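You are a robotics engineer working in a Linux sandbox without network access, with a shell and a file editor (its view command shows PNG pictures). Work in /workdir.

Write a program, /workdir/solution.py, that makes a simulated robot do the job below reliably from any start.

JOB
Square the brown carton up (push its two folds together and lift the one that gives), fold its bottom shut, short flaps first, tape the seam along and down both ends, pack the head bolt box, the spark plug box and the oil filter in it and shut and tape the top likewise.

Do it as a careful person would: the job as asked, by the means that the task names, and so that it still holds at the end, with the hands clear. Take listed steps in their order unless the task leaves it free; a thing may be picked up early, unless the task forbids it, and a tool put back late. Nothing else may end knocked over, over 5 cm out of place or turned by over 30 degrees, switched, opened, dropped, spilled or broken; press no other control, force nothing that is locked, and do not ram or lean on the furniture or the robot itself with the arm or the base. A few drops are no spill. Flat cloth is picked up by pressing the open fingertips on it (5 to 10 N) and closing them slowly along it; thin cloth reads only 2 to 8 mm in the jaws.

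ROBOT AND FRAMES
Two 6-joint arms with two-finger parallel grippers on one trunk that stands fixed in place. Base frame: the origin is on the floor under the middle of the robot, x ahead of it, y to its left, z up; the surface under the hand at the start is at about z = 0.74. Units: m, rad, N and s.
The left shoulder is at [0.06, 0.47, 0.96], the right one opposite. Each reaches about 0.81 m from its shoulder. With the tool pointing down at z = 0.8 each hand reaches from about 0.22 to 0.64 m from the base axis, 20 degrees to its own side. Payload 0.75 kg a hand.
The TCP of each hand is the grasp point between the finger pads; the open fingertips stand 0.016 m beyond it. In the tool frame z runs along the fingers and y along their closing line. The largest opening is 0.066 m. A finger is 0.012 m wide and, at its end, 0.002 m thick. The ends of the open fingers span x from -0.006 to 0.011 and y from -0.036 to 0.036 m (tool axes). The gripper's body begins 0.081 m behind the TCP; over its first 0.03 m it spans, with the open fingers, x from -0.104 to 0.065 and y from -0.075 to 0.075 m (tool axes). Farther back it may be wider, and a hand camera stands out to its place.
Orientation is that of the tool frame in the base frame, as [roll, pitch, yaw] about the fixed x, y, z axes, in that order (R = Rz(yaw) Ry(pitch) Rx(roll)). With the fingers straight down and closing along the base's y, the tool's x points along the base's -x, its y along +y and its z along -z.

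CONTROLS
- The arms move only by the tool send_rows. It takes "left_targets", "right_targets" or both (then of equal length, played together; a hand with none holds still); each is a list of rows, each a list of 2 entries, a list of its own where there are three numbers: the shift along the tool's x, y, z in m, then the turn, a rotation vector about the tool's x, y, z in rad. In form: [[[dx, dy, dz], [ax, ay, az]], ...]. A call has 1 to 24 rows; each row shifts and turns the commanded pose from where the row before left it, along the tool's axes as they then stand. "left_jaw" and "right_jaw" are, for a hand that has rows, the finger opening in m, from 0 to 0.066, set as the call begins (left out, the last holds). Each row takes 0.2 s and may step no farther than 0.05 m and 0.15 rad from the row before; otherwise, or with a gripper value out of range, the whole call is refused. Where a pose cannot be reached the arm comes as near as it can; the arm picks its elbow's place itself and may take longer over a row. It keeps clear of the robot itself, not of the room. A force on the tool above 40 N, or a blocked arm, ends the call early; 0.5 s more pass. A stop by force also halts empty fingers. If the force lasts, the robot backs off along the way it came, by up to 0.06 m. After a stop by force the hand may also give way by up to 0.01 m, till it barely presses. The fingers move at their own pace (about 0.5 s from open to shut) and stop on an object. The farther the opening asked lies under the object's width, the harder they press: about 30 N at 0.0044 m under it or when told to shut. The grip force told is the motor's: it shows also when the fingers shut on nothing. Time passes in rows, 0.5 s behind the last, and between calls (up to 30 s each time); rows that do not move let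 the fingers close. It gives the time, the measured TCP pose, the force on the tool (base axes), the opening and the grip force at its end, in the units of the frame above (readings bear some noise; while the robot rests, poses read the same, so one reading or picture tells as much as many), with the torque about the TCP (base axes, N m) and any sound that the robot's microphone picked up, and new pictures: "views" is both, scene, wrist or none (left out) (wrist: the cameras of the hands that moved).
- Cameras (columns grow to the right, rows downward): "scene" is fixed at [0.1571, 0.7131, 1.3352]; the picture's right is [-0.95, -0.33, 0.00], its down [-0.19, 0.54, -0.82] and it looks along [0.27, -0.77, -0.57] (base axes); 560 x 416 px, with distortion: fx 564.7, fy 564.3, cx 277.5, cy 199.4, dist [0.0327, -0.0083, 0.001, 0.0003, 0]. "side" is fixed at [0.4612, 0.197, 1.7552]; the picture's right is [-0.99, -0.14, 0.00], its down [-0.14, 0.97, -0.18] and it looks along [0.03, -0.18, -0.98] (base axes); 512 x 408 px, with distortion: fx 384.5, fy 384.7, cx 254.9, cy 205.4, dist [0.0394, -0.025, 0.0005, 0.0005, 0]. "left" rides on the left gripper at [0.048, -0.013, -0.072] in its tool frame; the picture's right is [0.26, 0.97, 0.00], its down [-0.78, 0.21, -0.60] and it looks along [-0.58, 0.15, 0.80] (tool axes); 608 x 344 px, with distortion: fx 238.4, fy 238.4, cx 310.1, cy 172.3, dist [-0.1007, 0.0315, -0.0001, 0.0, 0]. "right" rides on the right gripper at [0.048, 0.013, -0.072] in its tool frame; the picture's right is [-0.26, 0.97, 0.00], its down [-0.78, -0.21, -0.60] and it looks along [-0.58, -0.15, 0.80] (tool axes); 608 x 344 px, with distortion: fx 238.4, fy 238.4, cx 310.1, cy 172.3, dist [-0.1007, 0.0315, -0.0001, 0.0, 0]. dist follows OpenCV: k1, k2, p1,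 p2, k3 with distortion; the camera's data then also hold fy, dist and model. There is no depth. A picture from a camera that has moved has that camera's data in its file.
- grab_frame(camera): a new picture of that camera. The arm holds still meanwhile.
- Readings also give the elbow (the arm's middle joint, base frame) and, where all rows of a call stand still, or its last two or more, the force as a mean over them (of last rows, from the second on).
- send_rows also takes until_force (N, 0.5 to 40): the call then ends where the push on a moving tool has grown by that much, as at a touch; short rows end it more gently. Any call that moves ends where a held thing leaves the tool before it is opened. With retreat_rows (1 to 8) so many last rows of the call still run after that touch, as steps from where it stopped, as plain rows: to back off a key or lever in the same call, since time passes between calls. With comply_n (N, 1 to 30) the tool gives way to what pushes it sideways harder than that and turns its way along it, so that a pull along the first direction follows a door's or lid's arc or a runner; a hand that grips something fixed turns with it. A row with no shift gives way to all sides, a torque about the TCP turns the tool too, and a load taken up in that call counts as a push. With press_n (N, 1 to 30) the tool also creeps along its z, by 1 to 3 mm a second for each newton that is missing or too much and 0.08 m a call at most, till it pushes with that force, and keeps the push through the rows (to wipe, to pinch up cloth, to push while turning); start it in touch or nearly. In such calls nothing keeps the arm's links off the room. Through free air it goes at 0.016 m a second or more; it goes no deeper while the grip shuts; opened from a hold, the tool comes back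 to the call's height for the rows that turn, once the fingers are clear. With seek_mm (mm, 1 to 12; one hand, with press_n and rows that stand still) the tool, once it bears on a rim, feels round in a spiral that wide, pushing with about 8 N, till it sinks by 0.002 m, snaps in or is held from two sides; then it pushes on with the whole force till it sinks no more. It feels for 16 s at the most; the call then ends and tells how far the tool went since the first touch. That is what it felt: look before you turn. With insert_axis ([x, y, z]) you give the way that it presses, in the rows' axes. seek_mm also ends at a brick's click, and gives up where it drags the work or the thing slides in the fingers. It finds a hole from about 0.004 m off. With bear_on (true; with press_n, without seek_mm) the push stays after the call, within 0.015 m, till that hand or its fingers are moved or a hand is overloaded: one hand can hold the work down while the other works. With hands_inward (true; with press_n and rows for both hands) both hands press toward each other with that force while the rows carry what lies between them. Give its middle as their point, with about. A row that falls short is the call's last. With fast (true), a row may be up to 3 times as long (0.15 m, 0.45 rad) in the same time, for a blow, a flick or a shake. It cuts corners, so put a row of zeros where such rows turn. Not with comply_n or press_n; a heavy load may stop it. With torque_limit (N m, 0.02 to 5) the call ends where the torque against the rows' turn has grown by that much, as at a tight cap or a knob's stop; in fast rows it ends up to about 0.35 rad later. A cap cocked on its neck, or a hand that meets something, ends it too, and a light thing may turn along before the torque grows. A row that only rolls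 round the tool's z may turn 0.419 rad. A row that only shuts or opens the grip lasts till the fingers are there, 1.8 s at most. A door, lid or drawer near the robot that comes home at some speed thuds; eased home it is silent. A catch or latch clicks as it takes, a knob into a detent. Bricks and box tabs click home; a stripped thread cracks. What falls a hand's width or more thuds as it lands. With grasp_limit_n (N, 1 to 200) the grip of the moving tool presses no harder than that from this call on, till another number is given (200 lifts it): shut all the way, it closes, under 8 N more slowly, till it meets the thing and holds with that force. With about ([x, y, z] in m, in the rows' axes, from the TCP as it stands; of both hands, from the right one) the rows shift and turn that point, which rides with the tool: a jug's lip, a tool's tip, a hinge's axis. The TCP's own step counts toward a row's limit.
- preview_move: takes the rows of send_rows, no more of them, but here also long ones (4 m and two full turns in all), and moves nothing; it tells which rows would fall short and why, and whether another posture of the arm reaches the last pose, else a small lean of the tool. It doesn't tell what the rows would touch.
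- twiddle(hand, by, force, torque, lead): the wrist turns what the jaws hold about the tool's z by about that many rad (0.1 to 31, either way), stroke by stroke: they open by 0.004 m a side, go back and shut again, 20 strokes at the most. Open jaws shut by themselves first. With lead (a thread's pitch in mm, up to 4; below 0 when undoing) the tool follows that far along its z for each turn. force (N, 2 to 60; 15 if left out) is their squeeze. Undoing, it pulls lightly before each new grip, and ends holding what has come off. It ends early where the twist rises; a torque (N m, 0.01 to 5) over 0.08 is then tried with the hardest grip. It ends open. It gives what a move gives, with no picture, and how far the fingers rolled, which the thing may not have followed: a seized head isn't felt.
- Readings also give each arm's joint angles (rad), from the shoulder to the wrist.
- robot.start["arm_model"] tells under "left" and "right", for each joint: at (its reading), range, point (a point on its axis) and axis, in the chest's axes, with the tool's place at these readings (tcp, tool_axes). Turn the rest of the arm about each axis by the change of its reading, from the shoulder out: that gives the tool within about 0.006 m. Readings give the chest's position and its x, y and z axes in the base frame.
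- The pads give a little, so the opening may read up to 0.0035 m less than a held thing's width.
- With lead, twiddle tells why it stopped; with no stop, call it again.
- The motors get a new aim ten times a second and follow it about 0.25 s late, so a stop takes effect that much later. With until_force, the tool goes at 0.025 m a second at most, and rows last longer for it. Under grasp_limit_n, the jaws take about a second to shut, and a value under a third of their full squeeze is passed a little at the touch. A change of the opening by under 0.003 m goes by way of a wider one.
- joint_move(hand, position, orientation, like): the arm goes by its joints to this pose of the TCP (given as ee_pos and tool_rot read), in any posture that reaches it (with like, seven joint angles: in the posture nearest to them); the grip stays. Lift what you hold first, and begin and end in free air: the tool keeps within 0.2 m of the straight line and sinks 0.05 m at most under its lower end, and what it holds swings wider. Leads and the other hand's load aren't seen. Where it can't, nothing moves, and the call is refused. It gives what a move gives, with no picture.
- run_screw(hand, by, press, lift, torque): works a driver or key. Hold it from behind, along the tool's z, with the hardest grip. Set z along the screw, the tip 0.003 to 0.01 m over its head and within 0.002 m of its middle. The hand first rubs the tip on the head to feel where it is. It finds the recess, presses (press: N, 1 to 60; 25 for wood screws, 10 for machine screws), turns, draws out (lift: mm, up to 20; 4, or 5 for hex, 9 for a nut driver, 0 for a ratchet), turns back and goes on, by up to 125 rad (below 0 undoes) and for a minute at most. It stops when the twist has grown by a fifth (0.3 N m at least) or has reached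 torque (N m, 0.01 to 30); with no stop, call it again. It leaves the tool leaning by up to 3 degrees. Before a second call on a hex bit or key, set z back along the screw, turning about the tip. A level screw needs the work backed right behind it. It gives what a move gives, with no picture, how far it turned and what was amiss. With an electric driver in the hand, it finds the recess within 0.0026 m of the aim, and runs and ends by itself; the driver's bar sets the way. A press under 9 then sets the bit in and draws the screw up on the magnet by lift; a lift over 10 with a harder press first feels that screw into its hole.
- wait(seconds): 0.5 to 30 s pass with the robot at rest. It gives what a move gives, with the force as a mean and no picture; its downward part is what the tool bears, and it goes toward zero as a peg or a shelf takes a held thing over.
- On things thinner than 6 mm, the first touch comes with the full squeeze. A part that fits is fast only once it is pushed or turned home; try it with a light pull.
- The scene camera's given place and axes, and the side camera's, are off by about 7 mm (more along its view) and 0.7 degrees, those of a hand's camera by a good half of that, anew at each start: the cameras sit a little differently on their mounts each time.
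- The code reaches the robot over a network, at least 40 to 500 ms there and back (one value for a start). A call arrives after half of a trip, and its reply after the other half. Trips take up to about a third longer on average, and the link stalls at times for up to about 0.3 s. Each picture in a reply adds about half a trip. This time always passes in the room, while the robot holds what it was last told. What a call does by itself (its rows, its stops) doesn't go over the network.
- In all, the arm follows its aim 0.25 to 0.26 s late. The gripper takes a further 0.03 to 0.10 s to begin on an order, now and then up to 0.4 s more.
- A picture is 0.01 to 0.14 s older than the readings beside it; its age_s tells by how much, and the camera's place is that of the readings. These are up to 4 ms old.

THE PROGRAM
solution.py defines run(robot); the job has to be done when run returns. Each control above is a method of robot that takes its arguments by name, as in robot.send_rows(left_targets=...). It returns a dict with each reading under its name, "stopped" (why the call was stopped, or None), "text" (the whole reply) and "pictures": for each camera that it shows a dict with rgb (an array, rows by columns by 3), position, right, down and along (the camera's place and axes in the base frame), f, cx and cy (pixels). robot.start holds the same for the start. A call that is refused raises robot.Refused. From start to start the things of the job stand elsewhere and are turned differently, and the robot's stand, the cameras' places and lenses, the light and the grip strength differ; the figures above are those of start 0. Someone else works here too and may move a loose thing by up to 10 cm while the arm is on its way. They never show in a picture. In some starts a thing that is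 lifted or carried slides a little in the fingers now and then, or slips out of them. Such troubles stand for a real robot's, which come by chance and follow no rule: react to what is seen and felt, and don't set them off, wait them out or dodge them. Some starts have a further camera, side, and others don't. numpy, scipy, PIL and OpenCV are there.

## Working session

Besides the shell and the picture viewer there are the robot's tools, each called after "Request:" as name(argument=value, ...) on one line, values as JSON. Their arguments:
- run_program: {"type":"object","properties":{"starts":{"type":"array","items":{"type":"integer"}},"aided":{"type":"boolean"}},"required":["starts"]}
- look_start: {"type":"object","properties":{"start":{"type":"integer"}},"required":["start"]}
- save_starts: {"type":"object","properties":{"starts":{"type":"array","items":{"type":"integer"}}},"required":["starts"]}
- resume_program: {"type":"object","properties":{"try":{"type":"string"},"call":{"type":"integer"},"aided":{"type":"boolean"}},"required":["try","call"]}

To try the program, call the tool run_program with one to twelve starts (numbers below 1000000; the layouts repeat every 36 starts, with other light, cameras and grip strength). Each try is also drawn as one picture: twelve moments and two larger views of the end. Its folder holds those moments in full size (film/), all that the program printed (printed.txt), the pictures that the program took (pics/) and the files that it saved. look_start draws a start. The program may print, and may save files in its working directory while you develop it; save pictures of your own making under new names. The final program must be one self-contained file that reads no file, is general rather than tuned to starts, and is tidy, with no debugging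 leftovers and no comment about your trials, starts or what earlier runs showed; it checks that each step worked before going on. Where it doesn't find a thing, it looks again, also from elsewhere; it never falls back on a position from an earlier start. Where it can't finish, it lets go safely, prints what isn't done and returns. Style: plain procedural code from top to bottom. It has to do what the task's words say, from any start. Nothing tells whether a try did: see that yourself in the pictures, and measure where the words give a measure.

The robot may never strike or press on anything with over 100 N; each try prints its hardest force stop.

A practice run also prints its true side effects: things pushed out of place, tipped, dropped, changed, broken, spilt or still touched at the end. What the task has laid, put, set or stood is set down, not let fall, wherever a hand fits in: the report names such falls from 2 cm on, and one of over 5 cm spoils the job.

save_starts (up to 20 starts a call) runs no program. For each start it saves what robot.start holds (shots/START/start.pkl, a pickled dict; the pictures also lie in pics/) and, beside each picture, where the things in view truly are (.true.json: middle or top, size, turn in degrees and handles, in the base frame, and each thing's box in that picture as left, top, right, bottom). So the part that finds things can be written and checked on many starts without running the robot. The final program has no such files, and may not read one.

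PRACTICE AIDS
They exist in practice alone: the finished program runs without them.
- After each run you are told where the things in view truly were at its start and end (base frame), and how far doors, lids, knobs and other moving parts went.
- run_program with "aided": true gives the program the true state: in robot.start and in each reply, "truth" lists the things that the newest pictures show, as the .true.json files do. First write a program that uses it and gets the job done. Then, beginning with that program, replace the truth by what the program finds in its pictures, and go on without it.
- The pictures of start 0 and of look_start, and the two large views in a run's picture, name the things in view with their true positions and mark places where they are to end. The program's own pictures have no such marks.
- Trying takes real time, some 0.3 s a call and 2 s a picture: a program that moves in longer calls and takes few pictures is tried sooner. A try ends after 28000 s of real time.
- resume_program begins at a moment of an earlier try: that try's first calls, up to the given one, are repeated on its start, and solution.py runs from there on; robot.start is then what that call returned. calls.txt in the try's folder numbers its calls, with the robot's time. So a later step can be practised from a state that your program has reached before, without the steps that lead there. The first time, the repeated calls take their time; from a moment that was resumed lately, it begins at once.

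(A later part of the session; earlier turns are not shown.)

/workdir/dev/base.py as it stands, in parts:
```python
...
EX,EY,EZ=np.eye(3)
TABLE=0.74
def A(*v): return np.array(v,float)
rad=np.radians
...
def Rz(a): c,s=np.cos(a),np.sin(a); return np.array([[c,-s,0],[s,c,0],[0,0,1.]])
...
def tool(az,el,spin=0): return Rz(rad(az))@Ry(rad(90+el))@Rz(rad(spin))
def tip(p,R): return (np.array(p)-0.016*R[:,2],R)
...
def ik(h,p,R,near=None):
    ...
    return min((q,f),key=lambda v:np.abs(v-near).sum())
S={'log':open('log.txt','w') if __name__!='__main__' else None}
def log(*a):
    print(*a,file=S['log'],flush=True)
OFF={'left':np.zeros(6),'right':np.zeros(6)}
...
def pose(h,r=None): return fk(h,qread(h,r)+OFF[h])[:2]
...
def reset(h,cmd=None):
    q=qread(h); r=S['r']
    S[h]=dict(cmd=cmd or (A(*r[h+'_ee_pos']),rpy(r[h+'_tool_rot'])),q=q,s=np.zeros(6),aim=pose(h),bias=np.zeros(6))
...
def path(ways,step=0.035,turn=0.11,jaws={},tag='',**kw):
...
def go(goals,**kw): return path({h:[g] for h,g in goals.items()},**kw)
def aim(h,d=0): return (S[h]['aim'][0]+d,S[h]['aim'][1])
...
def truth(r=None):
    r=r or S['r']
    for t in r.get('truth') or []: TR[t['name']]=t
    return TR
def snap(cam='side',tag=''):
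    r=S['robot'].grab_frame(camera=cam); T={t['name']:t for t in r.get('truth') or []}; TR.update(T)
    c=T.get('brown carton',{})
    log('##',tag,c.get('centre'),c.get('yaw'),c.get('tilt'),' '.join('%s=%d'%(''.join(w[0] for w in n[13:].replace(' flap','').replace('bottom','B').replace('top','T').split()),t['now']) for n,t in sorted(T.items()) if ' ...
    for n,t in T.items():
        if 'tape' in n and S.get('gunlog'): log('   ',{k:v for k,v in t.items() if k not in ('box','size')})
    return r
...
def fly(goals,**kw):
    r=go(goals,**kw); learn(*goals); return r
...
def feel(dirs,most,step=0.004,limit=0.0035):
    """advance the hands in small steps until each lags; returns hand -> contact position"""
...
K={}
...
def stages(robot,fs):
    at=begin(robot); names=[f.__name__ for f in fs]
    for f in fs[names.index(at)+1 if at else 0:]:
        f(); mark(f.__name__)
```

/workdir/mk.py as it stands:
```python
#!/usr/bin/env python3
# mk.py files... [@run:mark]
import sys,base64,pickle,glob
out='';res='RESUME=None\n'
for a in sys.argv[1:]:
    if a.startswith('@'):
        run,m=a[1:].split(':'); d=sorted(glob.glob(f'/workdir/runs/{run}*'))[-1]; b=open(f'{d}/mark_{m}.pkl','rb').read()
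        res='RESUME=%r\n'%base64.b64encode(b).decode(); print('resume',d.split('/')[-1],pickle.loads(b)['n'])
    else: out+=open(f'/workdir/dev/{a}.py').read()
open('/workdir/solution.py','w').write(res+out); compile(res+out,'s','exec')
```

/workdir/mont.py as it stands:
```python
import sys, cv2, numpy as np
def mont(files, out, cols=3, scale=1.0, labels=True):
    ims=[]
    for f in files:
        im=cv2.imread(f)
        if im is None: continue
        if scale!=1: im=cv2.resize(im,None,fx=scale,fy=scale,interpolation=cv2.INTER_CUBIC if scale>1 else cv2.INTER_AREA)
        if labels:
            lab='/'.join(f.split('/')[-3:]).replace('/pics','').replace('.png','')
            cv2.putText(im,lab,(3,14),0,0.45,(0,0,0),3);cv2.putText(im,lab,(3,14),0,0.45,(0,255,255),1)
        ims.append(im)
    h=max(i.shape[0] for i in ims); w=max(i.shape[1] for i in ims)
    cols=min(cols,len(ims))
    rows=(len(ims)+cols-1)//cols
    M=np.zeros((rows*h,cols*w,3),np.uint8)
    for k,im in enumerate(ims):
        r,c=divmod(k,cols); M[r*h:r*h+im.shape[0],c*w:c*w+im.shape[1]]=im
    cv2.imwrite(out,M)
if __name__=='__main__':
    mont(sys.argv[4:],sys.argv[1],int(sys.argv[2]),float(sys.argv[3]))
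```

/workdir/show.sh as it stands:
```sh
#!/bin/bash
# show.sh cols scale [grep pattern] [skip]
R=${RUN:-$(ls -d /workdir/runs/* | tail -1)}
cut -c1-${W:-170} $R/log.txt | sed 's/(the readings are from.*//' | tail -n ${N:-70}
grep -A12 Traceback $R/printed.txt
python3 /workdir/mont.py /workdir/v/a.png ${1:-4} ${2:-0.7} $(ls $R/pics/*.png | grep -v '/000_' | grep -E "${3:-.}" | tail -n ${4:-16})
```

```bash
cd /workdir; W=220 ./show.sh 4 0.8 . 8
```

```text
[ 0.41640639 -0.2680378   0.896185  ] [ 0.4150718  -0.0320718   0.76337273]
 l t 22.6 at [0.418 0.001 0.764] err [3 3 1] rot [0.2 0.  0.2] F [ 6 -8 -8] gap 0.0
##  [0.421, -0.154, 0.742] -90.0 0 bB=0 bT=0 bw=88 fB=0 fT=0 lB=0 lT=0 lw=92 rB=0 rT=0 rw=92
 l t 24.5 at [0.378 0.079 0.884] err [3 1 1] rot [-0.5 -0.3  0. ] F [ 6 -8 -5] gap 0.0
 r t 26.1 at [ 0.42  -0.247  0.887] err [3 1 4] rot [ 0.1 -0.9  0.1] F [-2 -2  2] gap 0.0
## 1 [0.42, -0.05, 0.742] -90.0 0 bB=0 bT=0 bw=120 fB=0 fT=0 lB=0 lT=0 lw=59 rB=0 rw=59
 r t 28.0 at [ 0.416 -0.229  0.87 ] err [ 0 -1  0] rot [-0.2 -0.4  0.3] F [-6 -5  2] gap 0.0
## 2 [0.42, -0.046, 0.742] -90.0 0 bB=0 bT=0 bw=139 fB=0 fT=0 lB=0 lT=0 lw=40 rB=0
 r t 29.8 at [ 0.416 -0.209  0.858] err [0 0 1] rot [-0.4 -0.4  0.3] F [-7 -5  3] gap 0.0
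## 3 [0.42, -0.043, 0.742] -90.0 0 bB=0 bT=0 bw=141 fB=0 fT=0 lB=0 lT=0 lw=38 rB=0
 r t 31.7 at [ 0.417 -0.188  0.845] err [0 0 1] rot [-0.5 -0.4  0.3] F [-7 -5  3] gap 0.0
## 4 [0.42, -0.031, 0.742] -90.0 0 bB=0 bT=0 bw=147 fB=0 fT=0 lB=0 lT=0 lw=32 rB=0
 r t 34.8 at [ 0.417 -0.288  0.879] err [0 0 3] rot [-0.2 -1.   0.7] F [10  4 -5] gap 0.0
## back [0.42, -0.031, 0.742] -90.0 0 bB=0 bT=0 bw=147 fB=0 fT=0 lB=0 lT=0 lw=32 rB=0
 r t 36.6 at [ 0.416 -0.35   0.937] err [-1 -2  1] rot [-0.1 -0.6  0.2] F [-1  1 -6] gap 0.0
## released [0.42, -0.031, 0.742] -90.0 0 bB=0 bT=0 bw=147 fB=0 fT=0 lB=0 lT=0 lw=32 rB=0
## 5s [0.42, -0.031, 0.742] -90.0 0 bB=0 bT=0 bw=147 fB=0 fT=0 lB=0 lT=0 lw=32 rB=0
MARK overbent 36
```

View /workdir/v/a.png

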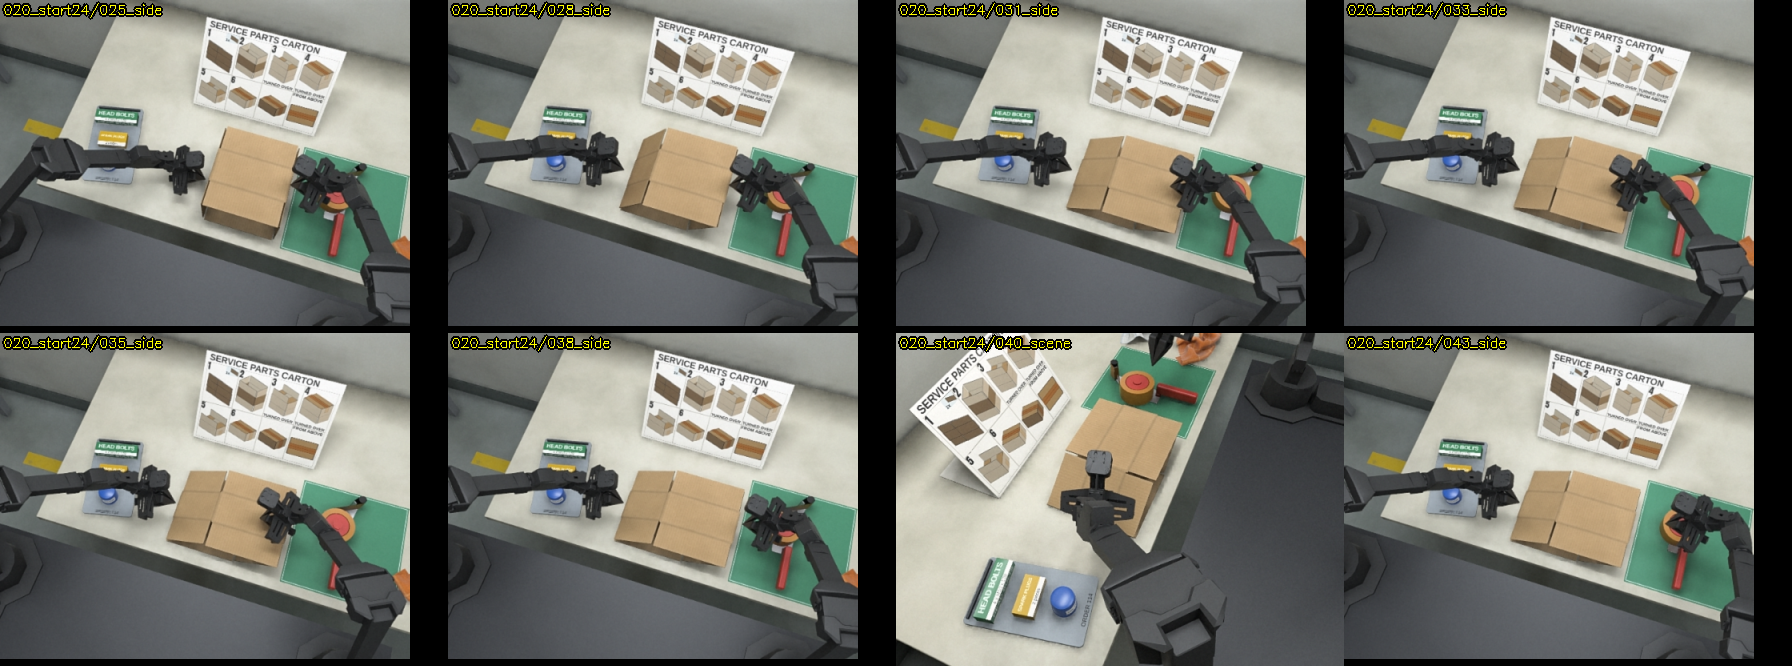

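```bash
cd /workdir; cat > off.py <<'E'
import sys,json,glob,pickle
import numpy as np
np.set_printoptions(suppress=True,precision=3,linewidth=200)
RESUME=None
exec(open('/workdir/dev/base.py').read().replace("open('log.txt','w')","None")); exec(open('/workdir/dev/vis0.py').read())
def load(f):
    j=json.load(open(f.replace('.png','.json'))); j['rgb']=cv2.imread(f)[:,:,::-1].copy(); return j
def things(n):
    T={}
    for f in glob.glob(f'/workdir/shots/{n}/pics/*.true.json'):
        for t in json.load(open(f))['things']: T[t['name']]=t
    return T
E
python3 - <<'E'
exec(open('/workdir/off.py').read())
for sp in (90,-90):
  for el in (55,70,85):
    for p in (A(0.42,-0.3,0.77),A(0.42,-0.12,0.85)): print(sp,el,ik('right',p,tool(85,el,sp)))
for n in range(36):
    T=things(n); c=T.get('brown carton'); g=T['red tape gun']; b=T.get('order board')
    if c is None:
        w=T['brown carton left wall']; print(n,'no front'); continue
    G=Rz(rad(g['yaw'])); roll=A(*g['centre'])+G@A(0.035,0.008,0); he=A(*g['centre'])+G@A(-0.153,-0.005,0)
    B=Rz(rad(b['yaw'])); cs=[A(*b['centre'])+B@A(0.08*i,0.135*j,0) for i in (-1,1) for j in (-1,1)]; k=min(cs,key=lambda v:v[1])
    gy=[]
    for nm in ('head bolt box','spark plug box','oil filter'):
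        t=T[nm]; M=Rz(rad(t['yaw'])); gy+= [A(*t['centre'])+M@A(t['size'][0]/2*i,t['size'][1]/2*j,0) for i in (-1,1) for j in (-1,1)]
    gk=min(gy,key=lambda v:v[1]); L=T.get('leaflet',{})
    print(n,'carton',c['centre'][:2],c['yaw'],'| roll edge %.2f %.2f'%(roll[0],roll[1]+0.055),'hend %.2f %.2f'%tuple(he[:2]),'| board %.2f %.2f'%tuple(k[:2]),'goods %.2f %.2f'%tuple(gk[:2]),'| gap %.2f'%(k[1]-roll[1]-0.055),L.get('centre'),L.get('yaw'))
E
```

```text
90 55 [ 0.158  0.518  2.086  1.076  0.684 -0.666]
90 55 [0.593 0.465 1.783 0.824 0.653 0.069]
90 70 [ 0.28   0.476  2.032  0.609  0.592 -0.136]
90 70 [0.672 0.501 1.62  0.351 0.807 0.543]
90 85 [0.403 0.49  1.942 0.124 0.672 0.394]
90 85 [0.748 0.592 1.415 0.067 1.071 0.805]
-90 55 [0.158 0.518 2.086 1.076 0.684 2.476]
-90 55 [ 0.593  0.465  1.783  0.824  0.653 -3.072]
-90 70 [0.28  0.476 2.032 0.609 0.592 3.005]
-90 70 [ 0.672  0.501  1.62   0.351  0.807 -2.599]
-90 85 [ 0.403  0.49   1.942  0.124  0.672 -2.747]
-90 85 [ 0.748  0.592  1.415  0.067  1.071 -2.336]Traceback (most recent call last):
  File "<stdin>", line 6, in <module>
KeyError: 'red tape gun'
```

```bash
cd /workdir; python3 - <<'E'
exec(open('/workdir/off.py').read())
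for n in range(36):
    T=things(n); c=T.get('brown carton'); gn=[k for k in T if 'gun' in k]; b=T.get('order board')
    if c is None or not gn or not b: print(n,list(T)); continue
    g=T[gn[0]]
    G=Rz(rad(g['yaw'])); roll=A(*g['centre'])+G@A(0.035,0.008,0); he=A(*g['centre'])+G@A(-0.153,-0.005,0)
    B=Rz(rad(b['yaw'])); cs=[A(*b['centre'])+B@A(0.08*i,0.135*j,0) for i in (-1,1) for j in (-1,1)]; k=min(cs,key=lambda v:v[1])
    gy=[]
    for nm in ('head bolt box','spark plug box','oil filter'):
        t=T[nm]; M=Rz(rad(t['yaw'])); gy+= [A(*t['centre'])+M@A(t['size'][0]/2*i,t['size'][1]/2*j,0) for i in (-1,1) for j in (-1,1)]
    gk=min(gy,key=lambda v:v[1]); L=T.get('leaflet',{})
    print(n,gn[0][:4],'C',c['centre'][:2],int(c['yaw']),'| roll %.2f %.2f'%(roll[0],roll[1]+0.055),'he %.2f %.2f'%tuple(he[:2]),'| brd %.2f %.2f'%tuple(k[:2]),'gds %.2f %.2f'%tuple(gk[:2]),'| gap %.2f'%(k[1]-roll[1]-0.055),L.get('centre',[0,0])[:2],L.get('yaw'))
E
```

```text
0 ['brown carton', 'head bolt box', 'brown carton inside', 'spark plug box', 'oil filter', 'order board', 'brown carton back bottom flap', 'brown carton front bottom flap', 'brown carton left bottom flap', 'brown carton back wall', 'brown carton left wall', 'brown carton back top flap', 'brown carton left top flap', 'brown carton front top flap']
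1 ['brown carton', 'head bolt box', 'brown carton inside', 'spark plug box', 'oil filter', 'brown carton left bottom flap', 'brown carton left wall', 'brown carton front bottom flap', 'brown carton left top flap', 'brown carton front top flap', 'brown carton back bottom flap', 'brown carton back wall', 'brown carton back top flap', 'order board']
2 ['brown carton', 'head bolt box', 'brown carton inside', 'spark plug box', 'oil filter', 'brown carton left bottom flap', 'brown carton front bottom flap', 'order board', 'brown carton left wall', 'brown carton back bottom flap', 'brown carton back wall', 'brown carton right bottom flap', 'brown carton left top flap', 'brown carton front top flap', 'brown carton right wall', 'brown carton back top flap']
3 red  C [0.384, -0.124] -86 | roll 0.55 -0.41 he 0.36 -0.47 | brd 0.67 0.09 gds 0.64 0.11 | gap 0.50 [0.759, -0.163] -97.0
4 ['brown carton', 'head bolt box', 'brown carton inside', 'spark plug box', 'oil filter', 'brown carton left bottom flap', 'brown carton front bottom flap', 'brown carton back bottom flap', 'brown carton left wall', 'order board', 'brown carton right bottom flap', 'brown carton back wall', 'brown carton right wall', 'brown carton left top flap', 'brown carton front top flap', 'brown carton back top flap']
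5 ['head bolt box', 'brown carton inside', 'spark plug box', 'oil filter', 'brown carton left bottom flap', 'brown carton front bottom flap', 'brown carton left wall', 'brown carton back bottom flap', 'brown carton right bottom flap', 'brown carton back wall', 'brown carton left top flap', 'brown carton front top flap', 'brown carton right wall', 'brown carton back top flap', 'brown carton right top flap']
6 ['brown carton', 'head bolt box', 'brown carton inside', 'spark plug box', 'oil filter', 'brown carton left bottom flap', 'brown carton front bottom flap', 'order board', 'brown carton left wall', 'brown carton back bottom flap', 'brown carton back wall', 'brown carton left top flap', 'brown carton right bottom flap', 'brown carton front top flap', 'brown carton right wall', 'brown carton back top flap']
7 ['brown carton', 'head bolt box', 'brown carton inside', 'spark plug box', 'oil filter', 'order board', 'brown carton left bottom flap', 'brown carton front bottom flap', 'brown carton back bottom flap', 'brown carton left wall', 'brown carton back wall', 'brown carton left top flap', 'brown carton front top flap', 'brown carton back top flap']
8 red  C [0.332, -0.14] -95 | roll 0.51 -0.49 he 0.32 -0.53 | brd 0.46 -0.01 gds 0.45 0.02 | gap 0.48 [0.75, -0.194] -77.0
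9 ['head bolt box', 'brown carton inside', 'spark plug box', 'oil filter', 'brown carton left bottom flap', 'brown carton front bottom flap', 'brown carton left wall', 'brown carton back bottom flap', 'brown carton left top flap', 'brown carton back wall', 'brown carton front top flap', 'brown carton back top flap']
10 ['brown carton', 'head bolt box', 'brown carton inside', 'spark plug box', 'oil filter', 'brown carton left bottom flap', 'brown carton front bottom flap', 'brown carton left wall', 'order board', 'brown carton left top flap', 'brown carton back bottom flap', 'brown carton front top flap', 'brown carton back wall', 'brown carton right bottom flap']
11 ['brown carton', 'head bolt box', 'brown carton inside', 'spark plug box', 'oil filter', 'brown carton front bottom flap', 'brown carton left bottom flap', 'brown carton back bottom flap', 'brown carton left wall', 'brown carton back wall', 'brown carton right bottom flap', 'brown carton right wall', 'brown carton left top flap', 'brown carton front top flap', 'brown carton back top flap', 'order board']
12 ['brown carton', 'head bolt box', 'brown carton inside', 'spark plug box', 'oil filter', 'order board', 'brown carton front bottom flap', 'brown carton left bottom flap', 'brown carton left wall', 'brown carton back bottom flap', 'brown carton back wall', 'brown carton right bottom flap', 'brown carton right wall', 'brown carton left top flap', 'brown carton front top flap', 'brown carton back top flap']
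13 ['brown carton', 'head bolt box', 'brown carton inside', 'spark plug box', 'oil filter', 'brown carton left bottom flap', 'brown carton front bottom flap', 'order board', 'brown carton left wall', 'brown carton back bottom flap', 'brown carton back wall', 'brown carton right bottom flap', 'brown carton left top flap', 'brown carton front top flap', 'brown carton right wall', 'brown carton back top flap']
14 red  C [0.471, -0.15] -87 | roll 0.47 -0.43 he 0.28 -0.45 | brd 0.47 0.05 gds 0.52 0.10 | gap 0.49 [0.75, -0.268] -91.0
15 red  C [0.438, -0.186] -63 | roll 0.51 -0.47 he 0.33 -0.54 | brd 0.44 0.01 gds 0.45 0.04 | gap 0.48 [0.795, -0.223] -99.0
16 ['brown carton', 'head bolt box', 'brown carton inside', 'spark plug box', 'oil filter', 'brown carton left bottom flap', 'brown carton front bottom flap', 'brown carton back bottom flap', 'order board', 'brown carton left wall', 'brown carton right bottom flap', 'brown carton back wall', 'brown carton right wall', 'brown carton left top flap', 'brown carton front top flap', 'brown carton back top flap']
17 ['brown carton', 'head bolt box', 'brown carton inside', 'spark plug box', 'oil filter', 'brown carton left bottom flap', 'brown carton front bottom flap', 'order board', 'brown carton left wall', 'brown carton back bottom flap', 'brown carton left top flap', 'brown carton front top flap', 'brown carton back wall', 'brown carton right bottom flap', 'brown carton right wall', 'brown carton back top flap']
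18 ['brown carton', 'head bolt box', 'brown carton inside', 'spark plug box', 'oil filter', 'brown carton left bottom flap', 'brown carton front bottom flap', 'brown carton back bottom flap', 'brown carton left wall', 'brown carton right bottom flap', 'brown carton back wall', 'order board', 'brown carton right wall', 'brown carton left top flap', 'brown carton front top flap', 'brown carton back top flap']
19 ['brown carton', 'head bolt box', 'brown carton inside', 'spark plug box', 'oil filter', 'brown carton left bottom flap', 'brown carton left wall', 'brown carton front bottom flap', 'brown carton back bottom flap', 'brown carton back wall', 'brown carton left top flap', 'brown carton front top flap', 'brown carton back top flap', 'red tape gun']
20 ['brown carton', 'head bolt box', 'brown carton inside', 'spark plug box', 'oil filter', 'brown carton front bottom flap', 'order board', 'brown carton left bottom flap', 'brown carton back bottom flap', 'brown carton left wall', 'brown carton back wall', 'brown carton left top flap', 'brown carton front top flap', 'brown carton back top flap']
21 ['brown carton', 'head bolt box', 'brown carton inside', 'spark plug box', 'oil filter', 'order board', 'brown carton left bottom flap', 'brown carton front bottom flap', 'brown carton back bottom flap', 'brown carton left wall', 'brown carton back wall', 'brown carton right bottom flap', 'brown carton right wall', 'brown carton left top flap', 'brown carton front top flap', 'brown carton back top flap']
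22 ['brown carton', 'head bolt box', 'brown carton inside', 'spark plug box', 'oil filter', 'brown carton left bottom flap', 'brown carton left wall', 'brown carton front bottom flap', 'brown carton left top flap', 'brown carton front top flap', 'brown carton back bottom flap', 'brown carton back wall', 'order board', 'brown carton back top flap', 'brown carton right bottom flap', 'brown carton right wall']
23 ['brown carton', 'head bolt box', 'brown carton inside', 'spark plug box', 'oil filter', 'order board', 'brown carton left bottom flap', 'brown carton front bottom flap', 'brown carton left wall', 'brown carton back bottom flap', 'brown carton left top flap', 'brown carton back wall', 'brown carton front top flap', 'brown carton right bottom flap', 'brown carton right wall', 'brown carton back top flap']
24 red  C [0.418, -0.036] -90 | roll 0.48 -0.36 he 0.30 -0.42 | brd 0.33 0.21 gds 0.53 0.26 | gap 0.56 [0, 0] None
25 red  C [0.424, -0.214] -81 | roll 0.43 -0.55 he 0.24 -0.64 | brd 0.46 0.01 gds 0.46 0.05 | gap 0.57 [0.762, -0.12] -95.0
26 ['brown carton', 'head bolt box', 'brown carton inside', 'spark plug box', 'oil filter', 'brown carton left wall', 'brown carton left bottom flap', 'brown carton front bottom flap', 'brown carton left top flap', 'brown carton front top flap', 'brown carton back wall', 'brown carton back bottom flap', 'brown carton back top flap', 'leaflet', 'order board']
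27 ['brown carton', 'head bolt box', 'brown carton inside', 'spark plug box', 'oil filter', 'order board', 'brown carton back wall', 'brown carton back bottom flap', 'brown carton right bottom flap', 'brown carton right wall', 'brown carton front bottom flap', 'brown carton left wall', 'brown carton left bottom flap', 'brown carton back top flap', 'brown carton right top flap', 'brown carton left top flap']
28 ['head bolt box', 'brown carton inside', 'spark plug box', 'oil filter', 'brown carton back wall', 'brown carton back bottom flap', 'brown carton right bottom flap', 'brown carton right wall', 'brown carton front bottom flap', 'brown carton back top flap', 'brown carton left bottom flap', 'brown carton left wall', 'brown carton front top flap', 'brown carton left top flap', 'red tape gun']
29 red  C [0.4, -0.038] -83 | roll 0.47 -0.30 he 0.29 -0.40 | brd 0.42 0.15 gds 0.47 0.18 | gap 0.45 [0, 0] None
30 ['brown carton', 'head bolt box', 'brown carton inside', 'spark plug box', 'oil filter', 'brown carton back bottom flap', 'brown carton front bottom flap', 'brown carton back wall', 'brown carton left bottom flap', 'brown carton left wall', 'brown carton right bottom flap', 'brown carton right wall', 'brown carton back top flap', 'brown carton front top flap', 'brown carton left top flap', 'order board']
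31 ['brown carton', 'head bolt box', 'brown carton inside', 'spark plug box', 'oil filter', 'order board', 'brown carton left bottom flap', 'brown carton front bottom flap', 'brown carton left wall', 'brown carton left top flap', 'brown carton back bottom flap', 'brown carton front top flap', 'brown carton back wall', 'brown carton right bottom flap', 'brown carton right wall', 'brown carton back top flap']
32 ['head bolt box', 'brown carton inside', 'spark plug box', 'oil filter', 'order board', 'brown carton back bottom flap', 'brown carton right bottom flap', 'brown carton left bottom flap', 'brown carton back wall', 'brown carton front bottom flap', 'brown carton right wall', 'brown carton left wall', 'brown carton back top flap', 'brown carton right top flap', 'brown carton front top flap']
33 ['head bolt box', 'brown carton inside', 'spark plug box', 'oil filter', 'brown carton back bottom flap', 'brown carton front bottom flap', 'brown carton left bottom flap', 'brown carton right bottom flap', 'brown carton back wall', 'brown carton left wall', 'brown carton right wall', 'order board', 'brown carton back top flap', 'brown carton front top flap', 'brown carton left top flap', 'brown carton right top flap']
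34 ['brown carton', 'head bolt box', 'brown carton inside', 'spark plug box', 'oil filter', 'brown carton front bottom flap', 'brown carton left bottom flap', 'brown carton left wall', 'brown carton back bottom flap', 'brown carton back wall', 'brown carton left top flap', 'order board', 'brown carton front top flap', 'brown carton back top flap', 'leaflet']
35 ['brown carton', 'head bolt box', 'brown carton inside', 'spark plug box', 'oil filter', 'brown carton back wall', 'brown carton back top flap', 'order board', 'brown carton right wall', 'brown carton back bottom flap', 'brown carton right top flap', 'brown carton left wall', 'brown carton front top flap', 'brown carton right bottom flap', 'brown carton front bottom flap', 'brown carton left top flap']
```

```bash
cd /workdir; cat > dev/e5.py <<'E'
def off24():
    OFF['right']=A(-16.8,12.5,-15.9,30.7,38.3,37.5)/1000; OFF['left']=A(-12.4,-10.6,8.8,10.6,8.9,82.9)/1000
    for h in OFF: reset(h)
def carton():
    o,yaw=K['o'],K['yaw']; u=Rz(rad(yaw))[:,0]; v=Rz(rad(yaw))[:,1]
    return u,v,(lambda a,b,z: o+a*u+b*v+z*EZ)
def finger(p,R,s): return (np.array(p)-0.016*R[:,2]-s*0.033*R[:,1],R)
def tipof(ps,s): return ps[0]+0.016*ps[1][:,2]+s*0.033*ps[1][:,1]
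def opened():
    off24()
    T=truth(); c=T['brown carton']; yaw=K['yaw']=c['yaw']; K['o']=A(*c['centre'][:2],TABLE); u,v,P=carton()
    RL=tool(yaw+15,45); RR=tool(yaw+180,65,90)
    fly({'left':tip(P(-0.13,0,0.12),RL),'right':finger(P(0.272,0,0.14),RR,-1)},jaws={'left':0,'right':0.066})
    fly({'left':tip(P(-0.13,0,0.05),RL),'right':finger(P(0.272,0,0.05),RR,-1)})
    fly({'left':tip(P(-0.13,0,0.02),RL),'right':finger(P(0.272,0,0.015),RR,-1)},step=0.015)
    hit=feel({'left':-EZ,'right':-EZ},0.03)
    go({h:aim(h,(hit[h][2]+0.002-aim(h)[0][2])*EZ) for h in hit}); log('tips',tipof(pose('right'),-1),tipof(pose('left'),0))
    go({'left':aim('left',0.017*u),'right':aim('right',-0.008*u)},step=0.004); snap('right')
    feel({'right':-u},0.03,limit=0.005); snap('right'); log('tips',tipof(pose('right'),-1),tipof(pose('left'),0))
    pl=aim('left')[0]; pr=aim('right')[0]; K['pr']=pr
    W={'left':[],'right':[]}
    for b in rad(np.arange(5,91,5)):
        d=0.15*(1-np.cos(b)); e=0.008*min(1,b/0.3)*np.cos(b)
        W['left'].append((pl+u*(d*0.8+e),RL)); W['right'].append((pr-u*d*0.2+EZ*(0.15*np.sin(b)-0.004-0.008*np.sin(b)),RR))
    for i in range(0,18,6): path({h:W[h][i:i+6] for h in W},step=0.015); snap('scene'); snap('right'); log('tips',tipof(pose('right'),-1),tipof(pose('left'),0))
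def overbent():
    u,v,P=carton(); p=tipof(aim('right'),-1); R=tool(K['yaw']+180,78,90)
    p[2]=TABLE+0.15-0.004-0.066*np.cos(rad(78))
    go({'right':finger(p,R,-1)},step=0.005,turn=0.04); snap('side','pressed'); snap('right')
    go({'left':aim('left',-0.03*u)},step=0.02)
    go({'left':aim('left',-0.12*u-0.04*v+0.15*EZ)})
    q=tipof(aim('right'),1); last=90
    arc=lambda a: finger(q+0.15*(u*np.cos(rad(a))+EZ*(np.sin(rad(a))-1)),tool(K['yaw']+180,min(88,78+(a-90)/3),90),1)
    for a in (110,130,145):
        path({'right':[arc(b) for b in np.arange(last+5,a+1,5)]},step=0.015); snap('side',a); last=a
    path({'right':[arc(b) for b in np.arange(140,104,-5)]},step=0.015); snap('side',105)
    go({'right':aim('right',0.03*u+0.04*EZ)},step=0.01); snap('scene','released')
    S['robot'].wait(seconds=5); snap('side','5s')
def run(robot): stages(robot,[opened,overbent])
E
python3 mk.py base e5
```

```text
(no output)
```

Request:
run_program(starts=[24], aided=true)

```text
start 24: the program ran to its end; ended at 44 s after 41 calls; force stops 4, the hardest at 40 N; side effects: none; picture: runs/021_start24/film.png
truly, at the start (base frame, m): brown carton middle [0.418, -0.036, 0.742], turned -90.0 degrees; head bolt box middle [0.532, 0.33, 0.763], turned -78.0 degrees; brown carton inside top [0.373, -0.036, 0.818], turned -90.0 degrees; spark plug box middle [0.454, 0.313, 0.761], turned -78.0 degrees; oil filter middle [0.376, 0.297, 0.775], turned -78.0 degrees; order board middle [0.449, 0.312, 0.749], turned -78.0 degrees; brown carton left bottom flap middle [0.333, -0.001, 0.748], turned to 0.0 degrees (shut 90.0, open 0.0); brown carton front bottom flap middle [0.329, -0.036, 0.742], turned to 0.0 degrees (shut 90.0, open 0.0); brown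 carton left wall middle [0.418, -0.001, 0.748], turned to 2.0 degrees (shut 90.0, open 0.0); brown carton back bottom flap middle [0.329, -0.186, 0.751], turned to 0.0 degrees (shut 90.0, open 0.0); brown carton back wall middle [0.418, -0.186, 0.751], turned to 178.0 degrees (shut 90.0, open 0.0); brown carton left top flap middle [0.503, -0.001, 0.748], turned to 0.0 degrees (shut 90.0, open 0.0); brown carton front top flap middle [0.507, -0.036, 0.742], turned to 0.0 degrees (shut 90.0, open 0.0); brown carton back top flap middle [0.507, -0.186, 0.751], turned to 0.0 degrees (shut 90.0, open 0.0); red tape gun middle [0.448, -0.42, 0.769], turned 0.0 degrees
truly, at the end (base frame, m): head bolt box middle [0.532, 0.33, 0.763], turned -78.0 degrees; brown carton inside top [0.407, 0.063, 0.819], turned -93.0 degrees; spark plug box middle [0.454, 0.313, 0.761], turned -78.0 degrees; oil filter middle [0.376, 0.297, 0.775], turned -78.0 degrees; brown carton left bottom flap middle [0.369, 0.1, 0.748], turned to 0.2 degrees (shut 90.0, open 0.0); brown carton left wall middle [0.453, 0.097, 0.748], turned to 2.0 degrees (shut 90.0, open 0.0); brown carton front bottom flap middle [0.363, 0.065, 0.742], turned to -0.0 degrees (shut 90.0, open 0.0); brown carton left top flap middle [0.538, 0.093, 0.748], turned to 0.2 degrees (shut 90.0, open 0.0); brown carton back wall middle [0.445, -0.088, 0.751], turned to 178.0 degrees (shut 90.0, open 0.0); brown carton front top flap middle [0.541, 0.057, 0.742], turned to -0.0 degrees (shut 90.0, open 0.0); brown carton back top flap middle [0.534, -0.092, 0.751], turned to 0.5 degrees (shut 90.0, open 0.0); brown carton back bottom flap middle [0.356, -0.084, 0.751], turned to 0.5 degrees (shut 90.0, open 0.0); order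 board middle [0.449, 0.312, 0.749], turned -78.0 degrees; red tape gun middle [0.448, -0.42, 0.769], turned 0.0 degrees; leaflet middle [0.768, -0.101, 0.873], turned -90.0 degrees
truly, parts that move: brown carton left bottom flap turns from 90 (shut) to 0 (open) degrees: 0 at the start, 0 to 0.2 on the way, 0.2 at the end; brown carton front bottom flap turns from 90 (shut) to 0 (open) degrees: 0 at the start, 0 to 0 on the way, -0 at the end; brown carton left wall turns from 90 (shut) to 0 (open) degrees: 2 at the start, 2 to 2 on the way, 2 at the end; brown carton back bottom flap turns from 90 (shut) to 0 (open) degrees: 0 at the start, 0 to 0.5 on the way, 0.5 at the end; brown carton back wall turns from 90 (shut) to 0 (open) degrees: 178 at the start, 178 to 178 on the way, 178 at the end; brown carton left top flap turns from 90 (shut) to 0 (open) degrees: 0 at the start, 0 to 0.2 on the way, 0.2 at the end; brown carton front top flap turns from 90 (shut) to 0 (open) degrees: 0 at the start, 0 to 0 on the way, -0 at the end; brown carton back top flap turns from 90 (shut) to 0 (open) degrees: 0 at the start, 0 to 0.5 on the way, 0.5 at the end
```

```bash
cd /workdir; W=220 ./show.sh 4 0.7 . 16 | grep -v ^feel
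```

```text
 l t 3.6 at [0.414 0.107 0.868] err [-2  2 -3] rot [ 0.5  0.2 -0. ] F [-8  6  1] gap 0.0
 r t 3.6 at [ 0.417 -0.284  0.906] err [-1  1 -2] rot [ 0.6  0.5 -0. ] F [2 1 4] gap 0.0659
 l t 4.9 at [0.416 0.104 0.8  ] err [ 1 -1 -2] rot [0.4 0.2 0.1] F [-6  6  4] gap 0.0
 r t 4.9 at [ 0.418 -0.286  0.82 ] err [ 0 -1  2] rot [ 0.2  0.3 -0.2] F [3 1 3] gap 0.0659
 l t 6.2 at [0.416 0.104 0.772] err [ 1 -1  1] rot [-0.1 -0.2  0.3] F [-5  5  4] gap 0.0
 r t 6.2 at [ 0.416 -0.284  0.781] err [-2  1 -2] rot [-0.1  0.3  0.2] F [1 0 4] gap 0.0659
 l t 11.4 at [0.415 0.105 0.766] err [0 0 2] rot [-0.5 -0.2 -0.5] F [ 7 -6 -8] gap 0.0
 r t 11.4 at [ 0.419 -0.284  0.772] err [1 1 3] rot [ 0.3 -0.4  0.2] F [ 3  1 -6] gap 0.0659
tips [ 0.41890625 -0.307235    0.74342771] [0.4178121  0.09357062 0.75461199]
 l t 13.1 at [0.415 0.089 0.762] err [ 0  2 -2] rot [-0.  -0.1 -0.3] F [-7  7  6] gap 0.0
 r t 13.1 at [ 0.419 -0.275  0.77 ] err [1 2 0] rot [-0.  -0.4  0. ] F [-8 -4  4] gap 0.0659
##  [0.418, -0.036, 0.742] -90.0 0 bB=0 bT=0 bw=178 fB=0 fT=0 lB=0 lT=0 lw=2 rB=0 rT=0
##  [0.419, -0.034, 0.742] -90.0 0 bB=0 bT=0 bw=178 fB=0 fT=0 lB=0 lT=0 lw=2
tips [ 0.4198077  -0.29224412  0.74044715] [0.41954701 0.07891259 0.75042498]
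 l t 17.9 at [0.427 0.078 0.762] err [12 13 -1] rot [ 0.3 -0.3  1.6] F [-4 12  7] gap 0.0
 r t 17.9 at [ 0.422 -0.269  0.838] err [ 4 -8  1] rot [-0.5 -0.8 -0.3] F [-1 -6 -7] gap 0.0659
##  None None None bB=0 bT=0 bw=178 fB=0 fT=0 lB=0 lT=0 lw=2
##  None None None bB=0 bT=0 bw=178 fB=0 fT=0 lB=0 lT=0 lw=2 rB=0 rT=0 rw=2
tips [ 0.42276895 -0.29271895  0.80931306] [0.43029326 0.06709939 0.75103398]
 l t 20.1 at [0.418 0.028 0.763] err [3 4 0] rot [-0.1 -0.1  0.2] F [-7  9  7] gap 0.0
 r t 20.1 at [ 0.419 -0.251  0.891] err [ 1 -1  2] rot [-0.  -0.8  0.4] F [ 2  0 -4] gap 0.0659
##  None None None bB=0 bT=0 bw=178 fB=0 fT=0 lB=0 lT=0 lw=2 rB=0 rT=0 rw=2
##  None None None bB=0 bT=0 bw=178 fB=0 fT=0 lB=0 lT=0 lw=2
tips [ 0.42004846 -0.27438735  0.86216594] [0.42087172 0.01726211 0.75166209]
TEXT ['stopped in row 6 (left hand): the force on the tool passed its limit at 40 N 
 l t 22.8 at [ 0.437 -0.008  0.763] err [22 24  0] rot [ 0.6 -0.5  2. ] F [0 0 0] gap 0.0
 r t 22.8 at [ 0.429 -0.252  0.918] err [ 11 -18  11] rot [-0.6 -1.8 -2. ] F [-2  0  0] gap 0.0659
##  None None None bB=0 bT=0 bw=178 fB=0 fT=0 lB=0 lT=0 lw=2
##  None None None bB=0 bT=0 bw=178 fB=0 fT=0 lB=0 lT=0 lw=2
tips [ 0.42880448 -0.27580526  0.89006627] [ 0.44051797 -0.0191223   0.75180619]
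MARK opened 24
 r t 25.1 at [ 0.437 -0.251  0.915] err [ 9 -5 20] rot [ 1.8 -2.2 -0.5] F [-12 -20  23] gap 0.0662
## pressed None None None bB=0 bT=0 bw=178 fB=0 fT=0 lB=0 lT=0 lw=2 rB=0
##  None None None bB=0 bT=0 bw=178 fB=0 fT=0 lB=0 lT=0 lw=2 rB=0
 l t 26.6 at [0.434 0.019 0.762] err [-3 -2 -1] rot [ 0.3  0.3 -0.4] F [ 6 -8 -7] gap 0.0
 l t 28.5 at [0.394 0.142 0.914] err [-3  0  0] rot [-0.3  0.1 -0.5] F [ 7 -6 -4] gap 0.0
 r t 29.9 at [ 0.437 -0.183  0.925] err [ 8 11 35] rot [ 5.5 -2.9 -2. ] F [-11 -16  26] gap 0.0664
## 110 None None None bB=0 bT=0 bw=178 fB=0 fT=0 lB=0 lT=0 lw=2 rB=0
TEXT ['stopped in row 4 (right hand): the force on the tool passed its limit at 40 N 
 r t 31.5 at [ 0.438 -0.154  0.93 ] err [ 9 -6 64] rot [ 8.2 -3.  -2.9] F [10 10  4] gap 0.0662
## 130 None None None bB=0 bT=0 bw=178 fB=0 fT=0 lB=0 lT=0 lw=2 rB=0
TEXT ['stopped in row 7 (right hand): the force on the tool passed its limit at 40 N 
 r t 33.6 at [ 0.441 -0.134  0.928] err [ 13 -12  91] rot [ 8.8 -4.4 -2.4] F [9 8 5] gap 0.0662
## 145 None None None bB=0 bT=0 bw=178 fB=0 fT=0 lB=0 lT=0 lw=2 rB=0
TEXT ['stopped in row 7 (right hand): the force on the tool passed its limit at 40 N 
 r t 36.0 at [ 0.444 -0.117  0.924] err [15 90 31] rot [ 4.7 -4.3 -3.2] F [6 4 4] gap 0.0662
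## 105 None None None bB=0 bT=0 bw=178 fB=0 fT=0 lB=0 lT=0 lw=2 rB=0
 r t 38.0 at [ 0.445 -0.148  0.962] err [ 1  0 -1] rot [-0.3  0.2  0.3] F [11  9  0] gap 0.0659
## released None None None bB=0 bT=0 bw=178 fB=0 fT=0 lB=0 lT=0 lw=2 rB=0
## 5s None None None bB=0 bT=0 bw=178 fB=0 fT=0 lB=0 lT=0 lw=2
MARK overbent 41
```

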